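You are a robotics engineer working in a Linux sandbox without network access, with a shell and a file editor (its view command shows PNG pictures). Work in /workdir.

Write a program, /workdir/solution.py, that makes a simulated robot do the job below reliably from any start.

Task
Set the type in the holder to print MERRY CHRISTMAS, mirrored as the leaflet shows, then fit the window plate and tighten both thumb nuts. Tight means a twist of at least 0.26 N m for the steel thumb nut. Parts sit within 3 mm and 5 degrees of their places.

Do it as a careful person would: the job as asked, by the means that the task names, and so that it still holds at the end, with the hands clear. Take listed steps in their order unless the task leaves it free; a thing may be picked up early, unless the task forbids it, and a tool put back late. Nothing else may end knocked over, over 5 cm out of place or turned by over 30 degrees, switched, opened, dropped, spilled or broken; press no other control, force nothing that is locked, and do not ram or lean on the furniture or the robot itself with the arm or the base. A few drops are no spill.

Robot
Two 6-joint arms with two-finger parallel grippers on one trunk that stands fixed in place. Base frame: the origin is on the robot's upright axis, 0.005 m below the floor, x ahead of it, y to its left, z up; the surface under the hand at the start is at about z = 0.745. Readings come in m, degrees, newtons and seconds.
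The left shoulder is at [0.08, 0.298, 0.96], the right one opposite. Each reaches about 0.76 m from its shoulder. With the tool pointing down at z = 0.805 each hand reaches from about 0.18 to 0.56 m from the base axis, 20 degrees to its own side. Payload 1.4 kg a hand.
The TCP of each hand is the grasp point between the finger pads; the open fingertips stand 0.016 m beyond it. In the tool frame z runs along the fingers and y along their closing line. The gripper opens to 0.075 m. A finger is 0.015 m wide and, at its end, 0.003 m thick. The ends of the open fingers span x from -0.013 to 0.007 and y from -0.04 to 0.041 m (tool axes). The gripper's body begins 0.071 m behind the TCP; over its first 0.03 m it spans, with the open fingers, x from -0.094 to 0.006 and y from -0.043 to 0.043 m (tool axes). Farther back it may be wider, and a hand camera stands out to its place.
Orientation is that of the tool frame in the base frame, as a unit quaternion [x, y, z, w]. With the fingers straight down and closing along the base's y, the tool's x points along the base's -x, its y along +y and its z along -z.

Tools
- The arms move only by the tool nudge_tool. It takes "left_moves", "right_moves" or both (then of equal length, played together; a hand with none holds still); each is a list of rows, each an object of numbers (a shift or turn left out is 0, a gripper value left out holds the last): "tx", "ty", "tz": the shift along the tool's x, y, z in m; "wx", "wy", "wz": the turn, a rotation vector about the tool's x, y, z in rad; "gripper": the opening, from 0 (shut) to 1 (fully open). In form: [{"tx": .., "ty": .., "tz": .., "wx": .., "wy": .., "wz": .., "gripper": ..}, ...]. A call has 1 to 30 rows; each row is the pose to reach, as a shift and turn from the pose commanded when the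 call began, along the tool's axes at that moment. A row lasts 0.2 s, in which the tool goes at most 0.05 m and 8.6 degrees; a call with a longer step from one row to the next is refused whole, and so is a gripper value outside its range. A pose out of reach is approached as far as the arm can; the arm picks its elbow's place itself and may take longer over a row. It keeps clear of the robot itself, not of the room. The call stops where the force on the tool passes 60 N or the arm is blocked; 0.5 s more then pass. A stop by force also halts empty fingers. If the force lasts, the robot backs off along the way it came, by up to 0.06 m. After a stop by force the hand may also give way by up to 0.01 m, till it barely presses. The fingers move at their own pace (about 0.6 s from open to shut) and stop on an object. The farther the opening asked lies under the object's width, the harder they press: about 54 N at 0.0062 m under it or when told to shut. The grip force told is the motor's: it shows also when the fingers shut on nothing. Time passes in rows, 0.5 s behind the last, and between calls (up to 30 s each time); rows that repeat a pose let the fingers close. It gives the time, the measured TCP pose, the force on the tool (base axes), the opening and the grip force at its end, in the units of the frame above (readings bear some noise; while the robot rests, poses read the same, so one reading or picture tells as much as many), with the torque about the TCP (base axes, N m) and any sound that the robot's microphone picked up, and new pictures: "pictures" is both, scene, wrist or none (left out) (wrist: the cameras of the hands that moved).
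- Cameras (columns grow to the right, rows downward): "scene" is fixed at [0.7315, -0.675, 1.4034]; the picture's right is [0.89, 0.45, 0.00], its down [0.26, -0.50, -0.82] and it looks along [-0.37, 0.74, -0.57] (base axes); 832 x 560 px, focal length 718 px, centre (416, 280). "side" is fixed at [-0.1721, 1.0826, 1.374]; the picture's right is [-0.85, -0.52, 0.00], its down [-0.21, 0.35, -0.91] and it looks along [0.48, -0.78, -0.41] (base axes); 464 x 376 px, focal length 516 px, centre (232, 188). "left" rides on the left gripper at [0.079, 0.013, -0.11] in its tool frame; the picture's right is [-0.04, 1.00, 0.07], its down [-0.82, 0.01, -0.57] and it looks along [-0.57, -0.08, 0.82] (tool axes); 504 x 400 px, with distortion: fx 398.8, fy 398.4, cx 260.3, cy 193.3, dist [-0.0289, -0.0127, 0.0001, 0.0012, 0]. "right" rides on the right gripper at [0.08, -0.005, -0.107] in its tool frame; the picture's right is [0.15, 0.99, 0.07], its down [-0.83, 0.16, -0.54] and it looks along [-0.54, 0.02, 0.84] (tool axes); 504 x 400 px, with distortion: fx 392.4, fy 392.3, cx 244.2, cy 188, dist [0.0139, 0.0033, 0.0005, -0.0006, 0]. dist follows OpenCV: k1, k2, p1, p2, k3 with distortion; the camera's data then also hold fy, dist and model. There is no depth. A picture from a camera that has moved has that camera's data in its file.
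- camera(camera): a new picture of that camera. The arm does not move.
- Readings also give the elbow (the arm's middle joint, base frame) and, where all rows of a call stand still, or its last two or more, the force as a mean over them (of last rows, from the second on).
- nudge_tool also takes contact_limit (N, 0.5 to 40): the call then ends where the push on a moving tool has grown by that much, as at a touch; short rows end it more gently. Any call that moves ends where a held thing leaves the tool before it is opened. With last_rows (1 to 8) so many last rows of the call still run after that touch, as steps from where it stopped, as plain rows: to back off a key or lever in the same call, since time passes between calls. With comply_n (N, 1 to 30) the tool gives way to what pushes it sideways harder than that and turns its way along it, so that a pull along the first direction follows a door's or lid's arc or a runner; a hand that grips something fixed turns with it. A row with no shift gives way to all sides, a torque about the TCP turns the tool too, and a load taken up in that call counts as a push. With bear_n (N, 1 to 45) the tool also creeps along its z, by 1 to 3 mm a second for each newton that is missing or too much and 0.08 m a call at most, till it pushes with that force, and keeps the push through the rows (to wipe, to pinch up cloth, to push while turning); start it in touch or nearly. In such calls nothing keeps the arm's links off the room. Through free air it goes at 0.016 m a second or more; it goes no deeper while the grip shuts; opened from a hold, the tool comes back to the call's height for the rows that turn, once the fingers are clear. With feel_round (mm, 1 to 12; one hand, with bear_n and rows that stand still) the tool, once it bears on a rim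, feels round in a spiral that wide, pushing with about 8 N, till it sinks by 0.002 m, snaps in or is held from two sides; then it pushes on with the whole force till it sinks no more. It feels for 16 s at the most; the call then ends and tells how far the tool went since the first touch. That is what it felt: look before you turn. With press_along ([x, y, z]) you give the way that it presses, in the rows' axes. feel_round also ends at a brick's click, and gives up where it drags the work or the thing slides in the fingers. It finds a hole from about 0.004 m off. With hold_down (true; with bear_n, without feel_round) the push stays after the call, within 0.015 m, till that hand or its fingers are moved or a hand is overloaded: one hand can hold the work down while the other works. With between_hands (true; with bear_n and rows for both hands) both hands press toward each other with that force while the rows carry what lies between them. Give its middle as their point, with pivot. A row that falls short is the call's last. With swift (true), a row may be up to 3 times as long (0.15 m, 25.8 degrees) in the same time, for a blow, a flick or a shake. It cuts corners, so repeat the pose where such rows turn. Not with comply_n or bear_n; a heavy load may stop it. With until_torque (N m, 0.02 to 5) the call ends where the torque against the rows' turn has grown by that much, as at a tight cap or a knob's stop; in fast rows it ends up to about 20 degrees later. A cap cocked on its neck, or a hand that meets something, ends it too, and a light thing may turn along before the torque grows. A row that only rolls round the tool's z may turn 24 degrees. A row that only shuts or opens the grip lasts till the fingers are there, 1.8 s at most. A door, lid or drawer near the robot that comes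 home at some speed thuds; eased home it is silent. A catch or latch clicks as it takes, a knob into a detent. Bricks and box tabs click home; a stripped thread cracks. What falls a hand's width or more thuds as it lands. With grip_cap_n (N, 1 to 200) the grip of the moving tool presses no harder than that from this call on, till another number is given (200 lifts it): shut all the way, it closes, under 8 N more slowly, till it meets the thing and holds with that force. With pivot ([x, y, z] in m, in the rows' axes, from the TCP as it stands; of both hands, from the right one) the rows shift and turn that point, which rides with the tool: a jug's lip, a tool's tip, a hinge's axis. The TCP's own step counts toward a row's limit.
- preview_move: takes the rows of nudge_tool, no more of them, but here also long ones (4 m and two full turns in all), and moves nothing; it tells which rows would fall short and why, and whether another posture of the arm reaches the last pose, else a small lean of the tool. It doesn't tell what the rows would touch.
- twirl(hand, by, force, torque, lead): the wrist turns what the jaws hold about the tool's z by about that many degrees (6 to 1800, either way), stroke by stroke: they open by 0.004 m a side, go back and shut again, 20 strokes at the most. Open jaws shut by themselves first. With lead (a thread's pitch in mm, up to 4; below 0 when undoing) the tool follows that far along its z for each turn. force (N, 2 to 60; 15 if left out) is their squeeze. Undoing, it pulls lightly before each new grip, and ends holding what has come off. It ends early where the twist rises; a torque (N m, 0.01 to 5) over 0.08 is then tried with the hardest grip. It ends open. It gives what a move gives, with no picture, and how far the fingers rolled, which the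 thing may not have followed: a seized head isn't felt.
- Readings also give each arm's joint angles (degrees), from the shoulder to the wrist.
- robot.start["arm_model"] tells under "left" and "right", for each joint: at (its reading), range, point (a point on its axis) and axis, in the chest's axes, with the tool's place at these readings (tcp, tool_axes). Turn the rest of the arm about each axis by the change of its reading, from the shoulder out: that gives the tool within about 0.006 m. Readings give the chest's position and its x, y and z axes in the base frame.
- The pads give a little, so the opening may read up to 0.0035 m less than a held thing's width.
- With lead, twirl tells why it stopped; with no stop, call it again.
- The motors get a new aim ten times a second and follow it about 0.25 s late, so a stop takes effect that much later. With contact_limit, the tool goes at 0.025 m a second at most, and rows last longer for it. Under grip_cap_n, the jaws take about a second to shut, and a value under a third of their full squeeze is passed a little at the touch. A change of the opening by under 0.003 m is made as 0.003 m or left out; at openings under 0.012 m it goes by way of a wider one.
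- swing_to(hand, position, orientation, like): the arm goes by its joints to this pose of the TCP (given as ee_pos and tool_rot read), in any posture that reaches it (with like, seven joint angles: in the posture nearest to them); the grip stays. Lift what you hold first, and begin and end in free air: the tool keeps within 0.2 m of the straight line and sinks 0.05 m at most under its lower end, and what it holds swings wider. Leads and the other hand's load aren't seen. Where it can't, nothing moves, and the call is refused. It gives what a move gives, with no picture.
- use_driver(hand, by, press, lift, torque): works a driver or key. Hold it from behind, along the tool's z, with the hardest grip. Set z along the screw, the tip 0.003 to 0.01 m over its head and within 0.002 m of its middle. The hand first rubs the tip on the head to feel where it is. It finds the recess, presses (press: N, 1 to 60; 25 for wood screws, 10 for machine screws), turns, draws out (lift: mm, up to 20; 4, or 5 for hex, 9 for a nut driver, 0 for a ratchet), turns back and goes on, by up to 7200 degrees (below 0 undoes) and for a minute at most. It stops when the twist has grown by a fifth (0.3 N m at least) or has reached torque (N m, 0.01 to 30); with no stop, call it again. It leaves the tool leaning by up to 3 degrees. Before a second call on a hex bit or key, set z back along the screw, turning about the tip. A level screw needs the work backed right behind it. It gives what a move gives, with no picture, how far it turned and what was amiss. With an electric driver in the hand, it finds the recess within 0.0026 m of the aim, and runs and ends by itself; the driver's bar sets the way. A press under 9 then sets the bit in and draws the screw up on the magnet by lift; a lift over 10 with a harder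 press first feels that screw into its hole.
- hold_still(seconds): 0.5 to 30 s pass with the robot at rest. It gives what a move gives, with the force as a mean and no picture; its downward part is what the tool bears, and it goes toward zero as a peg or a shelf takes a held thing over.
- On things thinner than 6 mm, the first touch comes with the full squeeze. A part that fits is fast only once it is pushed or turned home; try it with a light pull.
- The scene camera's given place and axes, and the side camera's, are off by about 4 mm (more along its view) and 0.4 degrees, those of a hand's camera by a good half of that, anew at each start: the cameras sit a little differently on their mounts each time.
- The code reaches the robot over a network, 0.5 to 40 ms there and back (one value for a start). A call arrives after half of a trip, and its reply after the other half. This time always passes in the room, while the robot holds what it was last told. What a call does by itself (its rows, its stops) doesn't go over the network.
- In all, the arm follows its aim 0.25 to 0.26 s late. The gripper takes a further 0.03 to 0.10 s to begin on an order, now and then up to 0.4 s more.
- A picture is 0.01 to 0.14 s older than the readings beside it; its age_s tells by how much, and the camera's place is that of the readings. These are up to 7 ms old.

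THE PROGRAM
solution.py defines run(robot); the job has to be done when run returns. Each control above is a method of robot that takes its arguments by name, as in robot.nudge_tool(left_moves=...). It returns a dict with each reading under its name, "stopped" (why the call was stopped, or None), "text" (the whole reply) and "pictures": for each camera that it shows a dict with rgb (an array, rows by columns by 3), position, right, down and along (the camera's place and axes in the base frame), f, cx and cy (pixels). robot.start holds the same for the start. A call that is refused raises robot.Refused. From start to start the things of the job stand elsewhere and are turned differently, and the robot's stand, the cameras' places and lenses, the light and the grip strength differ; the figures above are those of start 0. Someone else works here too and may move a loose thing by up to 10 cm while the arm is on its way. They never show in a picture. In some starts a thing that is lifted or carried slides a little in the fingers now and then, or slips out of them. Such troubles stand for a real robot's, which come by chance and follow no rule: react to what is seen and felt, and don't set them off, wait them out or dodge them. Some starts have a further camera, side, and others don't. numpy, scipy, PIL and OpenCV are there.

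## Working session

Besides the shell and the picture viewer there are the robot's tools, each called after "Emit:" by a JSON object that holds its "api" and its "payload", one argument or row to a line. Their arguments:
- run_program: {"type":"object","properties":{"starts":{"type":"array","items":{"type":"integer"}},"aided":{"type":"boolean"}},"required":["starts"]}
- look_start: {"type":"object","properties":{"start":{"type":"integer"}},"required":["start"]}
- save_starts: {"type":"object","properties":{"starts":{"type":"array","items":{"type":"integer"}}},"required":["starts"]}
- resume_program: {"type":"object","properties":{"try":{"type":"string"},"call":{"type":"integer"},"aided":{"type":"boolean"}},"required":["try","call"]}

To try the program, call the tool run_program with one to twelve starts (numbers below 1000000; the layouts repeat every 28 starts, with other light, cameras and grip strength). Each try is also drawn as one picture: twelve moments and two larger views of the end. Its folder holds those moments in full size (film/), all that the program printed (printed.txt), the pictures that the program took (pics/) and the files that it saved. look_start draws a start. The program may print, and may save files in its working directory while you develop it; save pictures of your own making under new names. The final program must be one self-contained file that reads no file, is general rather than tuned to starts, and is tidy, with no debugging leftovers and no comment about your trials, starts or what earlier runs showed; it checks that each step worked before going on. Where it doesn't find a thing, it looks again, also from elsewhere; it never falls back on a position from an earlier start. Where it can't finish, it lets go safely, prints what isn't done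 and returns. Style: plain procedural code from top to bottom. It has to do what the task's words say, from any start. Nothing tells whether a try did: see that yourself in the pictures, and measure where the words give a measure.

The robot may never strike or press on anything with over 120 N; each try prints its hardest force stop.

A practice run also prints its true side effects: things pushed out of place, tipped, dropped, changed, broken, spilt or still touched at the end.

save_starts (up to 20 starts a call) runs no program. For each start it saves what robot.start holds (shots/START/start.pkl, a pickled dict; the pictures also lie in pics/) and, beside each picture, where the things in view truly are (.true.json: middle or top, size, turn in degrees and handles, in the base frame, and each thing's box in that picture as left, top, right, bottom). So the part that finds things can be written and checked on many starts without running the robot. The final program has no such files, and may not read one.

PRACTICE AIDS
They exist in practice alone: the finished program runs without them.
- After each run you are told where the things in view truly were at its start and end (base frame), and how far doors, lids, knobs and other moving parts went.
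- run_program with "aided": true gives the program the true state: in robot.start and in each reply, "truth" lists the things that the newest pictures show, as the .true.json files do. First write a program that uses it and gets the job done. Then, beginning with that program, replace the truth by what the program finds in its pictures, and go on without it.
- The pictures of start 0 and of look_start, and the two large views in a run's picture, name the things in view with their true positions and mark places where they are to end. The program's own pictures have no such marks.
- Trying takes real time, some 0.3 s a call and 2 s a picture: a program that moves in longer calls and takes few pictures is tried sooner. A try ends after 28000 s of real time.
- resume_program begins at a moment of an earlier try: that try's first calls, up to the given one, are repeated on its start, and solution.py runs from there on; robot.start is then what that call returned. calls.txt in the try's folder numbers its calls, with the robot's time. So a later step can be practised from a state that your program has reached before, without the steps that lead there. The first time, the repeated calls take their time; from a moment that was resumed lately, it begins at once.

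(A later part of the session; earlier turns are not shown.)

View /tmp/a.png

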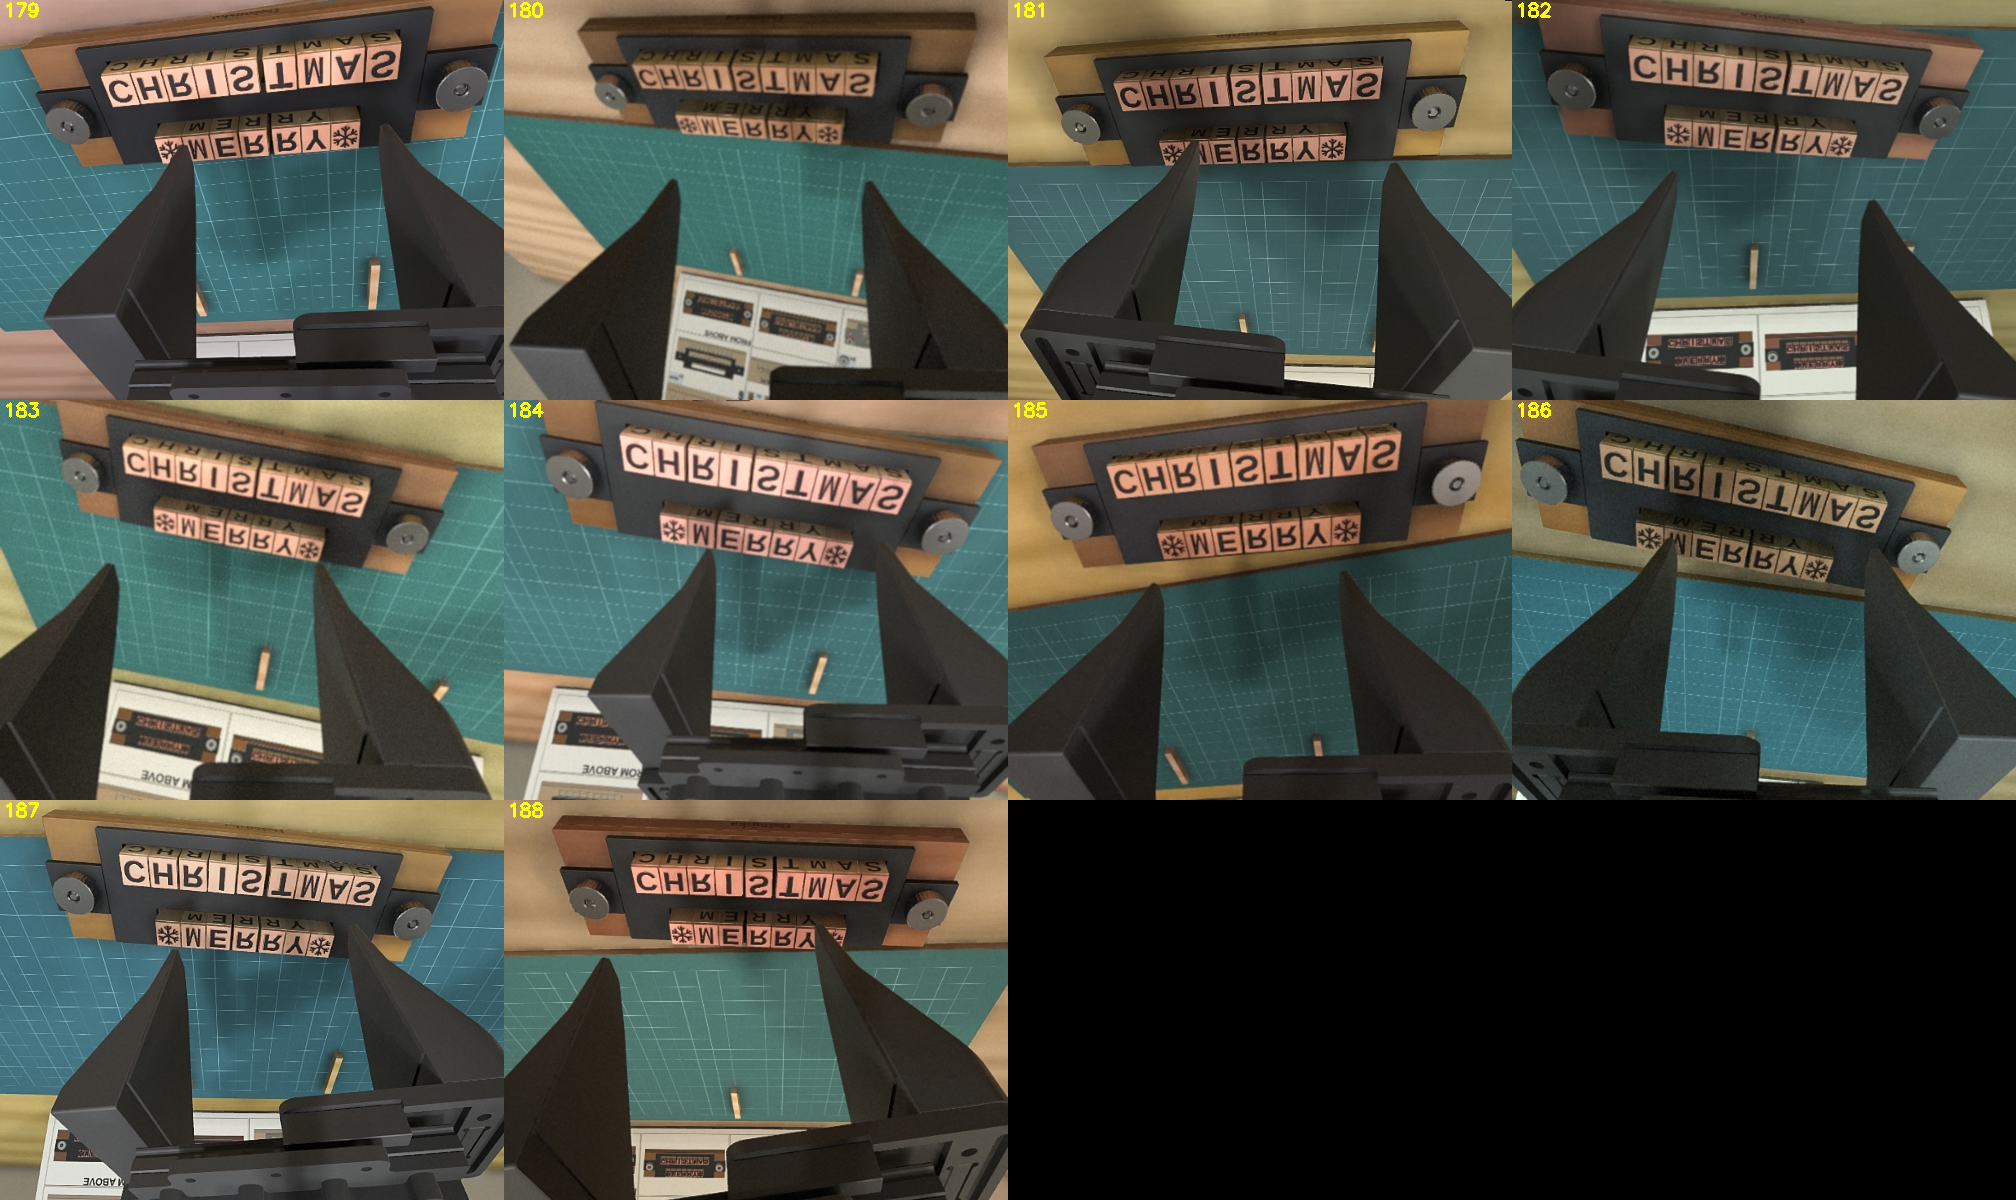

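```bash
cd /workdir; cmp solution.py runs/062_start188/solution.py && echo same; grep -v "^Done" runs/062_*/printed.txt; grep -n "#" solution.py | grep -v -- "-----" ; grep -nE "open\(|truth|pickle|dbg|imwrite" solution.py; cat dev/w6.py; cd dev; python w6.py 062_start188 1000 2156 24
```

```text
same
runs/062_start179/printed.txt:A nut slipped out of the left hand
runs/062_start179/printed.txt:A nut slipped out of the left hand
runs/062_start179/printed.txt:Twist read at the nuts: 0.46 N m and 0.73 N m
runs/062_start180/printed.txt:Twist read at the nuts: 0.66 N m and 0.70 N m
runs/062_start181/printed.txt:Twist read at the nuts: 0.63 N m and 0.70 N m
runs/062_start182/printed.txt:Twist read at the nuts: 0.72 N m and 0.68 N m
runs/062_start183/printed.txt:Twist read at the nuts: 0.60 N m and 0.65 N m
runs/062_start184/printed.txt:Twist read at the nuts: 0.65 N m and 0.64 N m
runs/062_start185/printed.txt:Twist read at the nuts: 0.54 N m and 0.59 N m
runs/062_start186/printed.txt:Twist read at the nuts: 0.68 N m and 0.63 N m
runs/062_start187/printed.txt:Twist read at the nuts: 0.60 N m and 0.60 N m
runs/062_start188/printed.txt:Twist read at the nuts: 0.47 N m and 0.47 N m
15:# The far and the near row, each from the robot's right to its left, as the leaflet shows them. * is a snowflake.
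18:# The twist of a tight nut, the most that the wrist's friction adds to its reading, and the reading to aim for, in N m.
21:# The robot. Both arms are reckoned with the same joint signs, from an upright upper arm and a level forearm.
47:# The work is reckoned in a frame in which the mat's top has this height; each arm is calibrated to that frame.
689:# The mirrored type faces: stroke width, half width and half height of the face, and strokes as x, y, x, y, ...
1634:# One picture of a nut tells neither how far away it is nor how it is turned.
import sys,glob,cv2,numpy as np,os
run,lo,hi,n=sys.argv[1],*map(int,sys.argv[2:5]);ims=[]
F=sorted(glob.glob(f'/workdir/runs/{run}/pics/*.png'),key=lambda f:int(os.path.basename(f).split('_')[0]))
for f in [f for f in F if lo<=int(os.path.basename(f).split('_')[0])<=hi][:n]:
    im=cv2.resize(cv2.imread(f),None,fx=.7,fy=.7,interpolation=cv2.INTER_AREA);cv2.putText(im,os.path.basename(f)[:-4],(3,16),0,.5,(0,255,255),1);ims.append(im)
ims+=[ims[0]*0]*(-len(ims)%4)
cv2.imwrite('/tmp/a.png',np.vstack([np.hstack(ims[k:k+4]) for k in range(0,len(ims),4)]))
```

View /workdir/runs/062_start188/film.png

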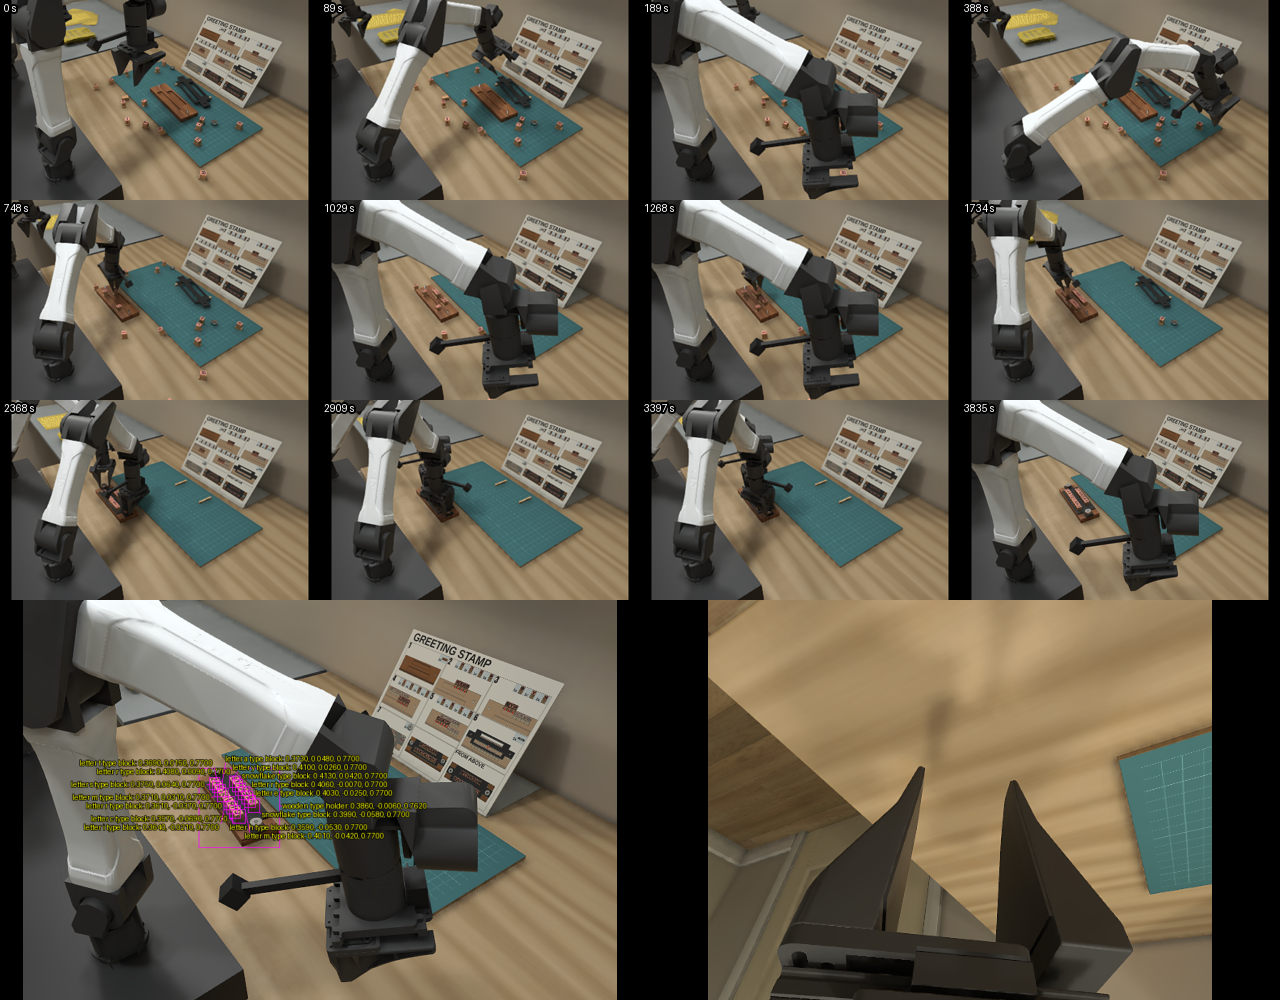

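View /tmp/a.png

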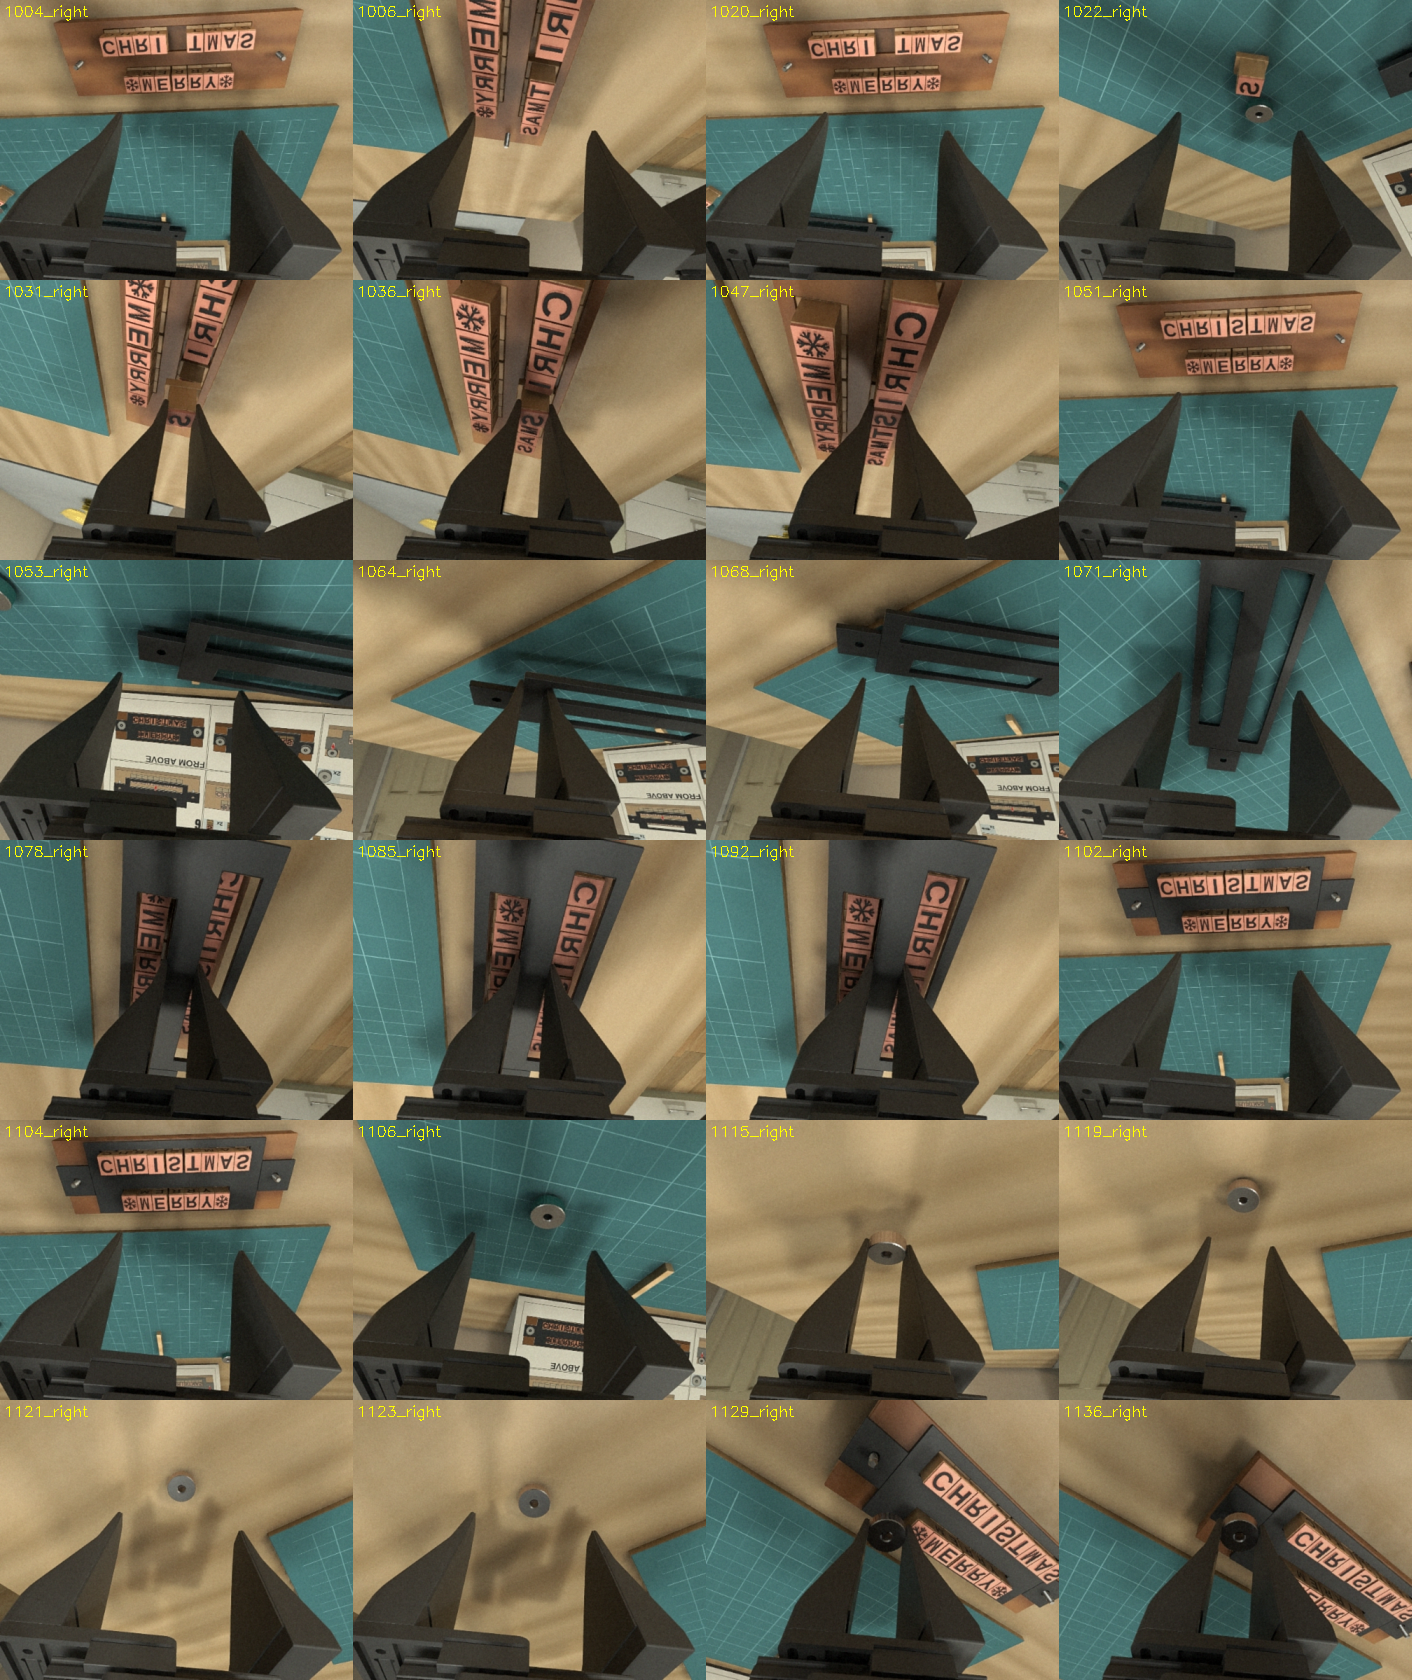

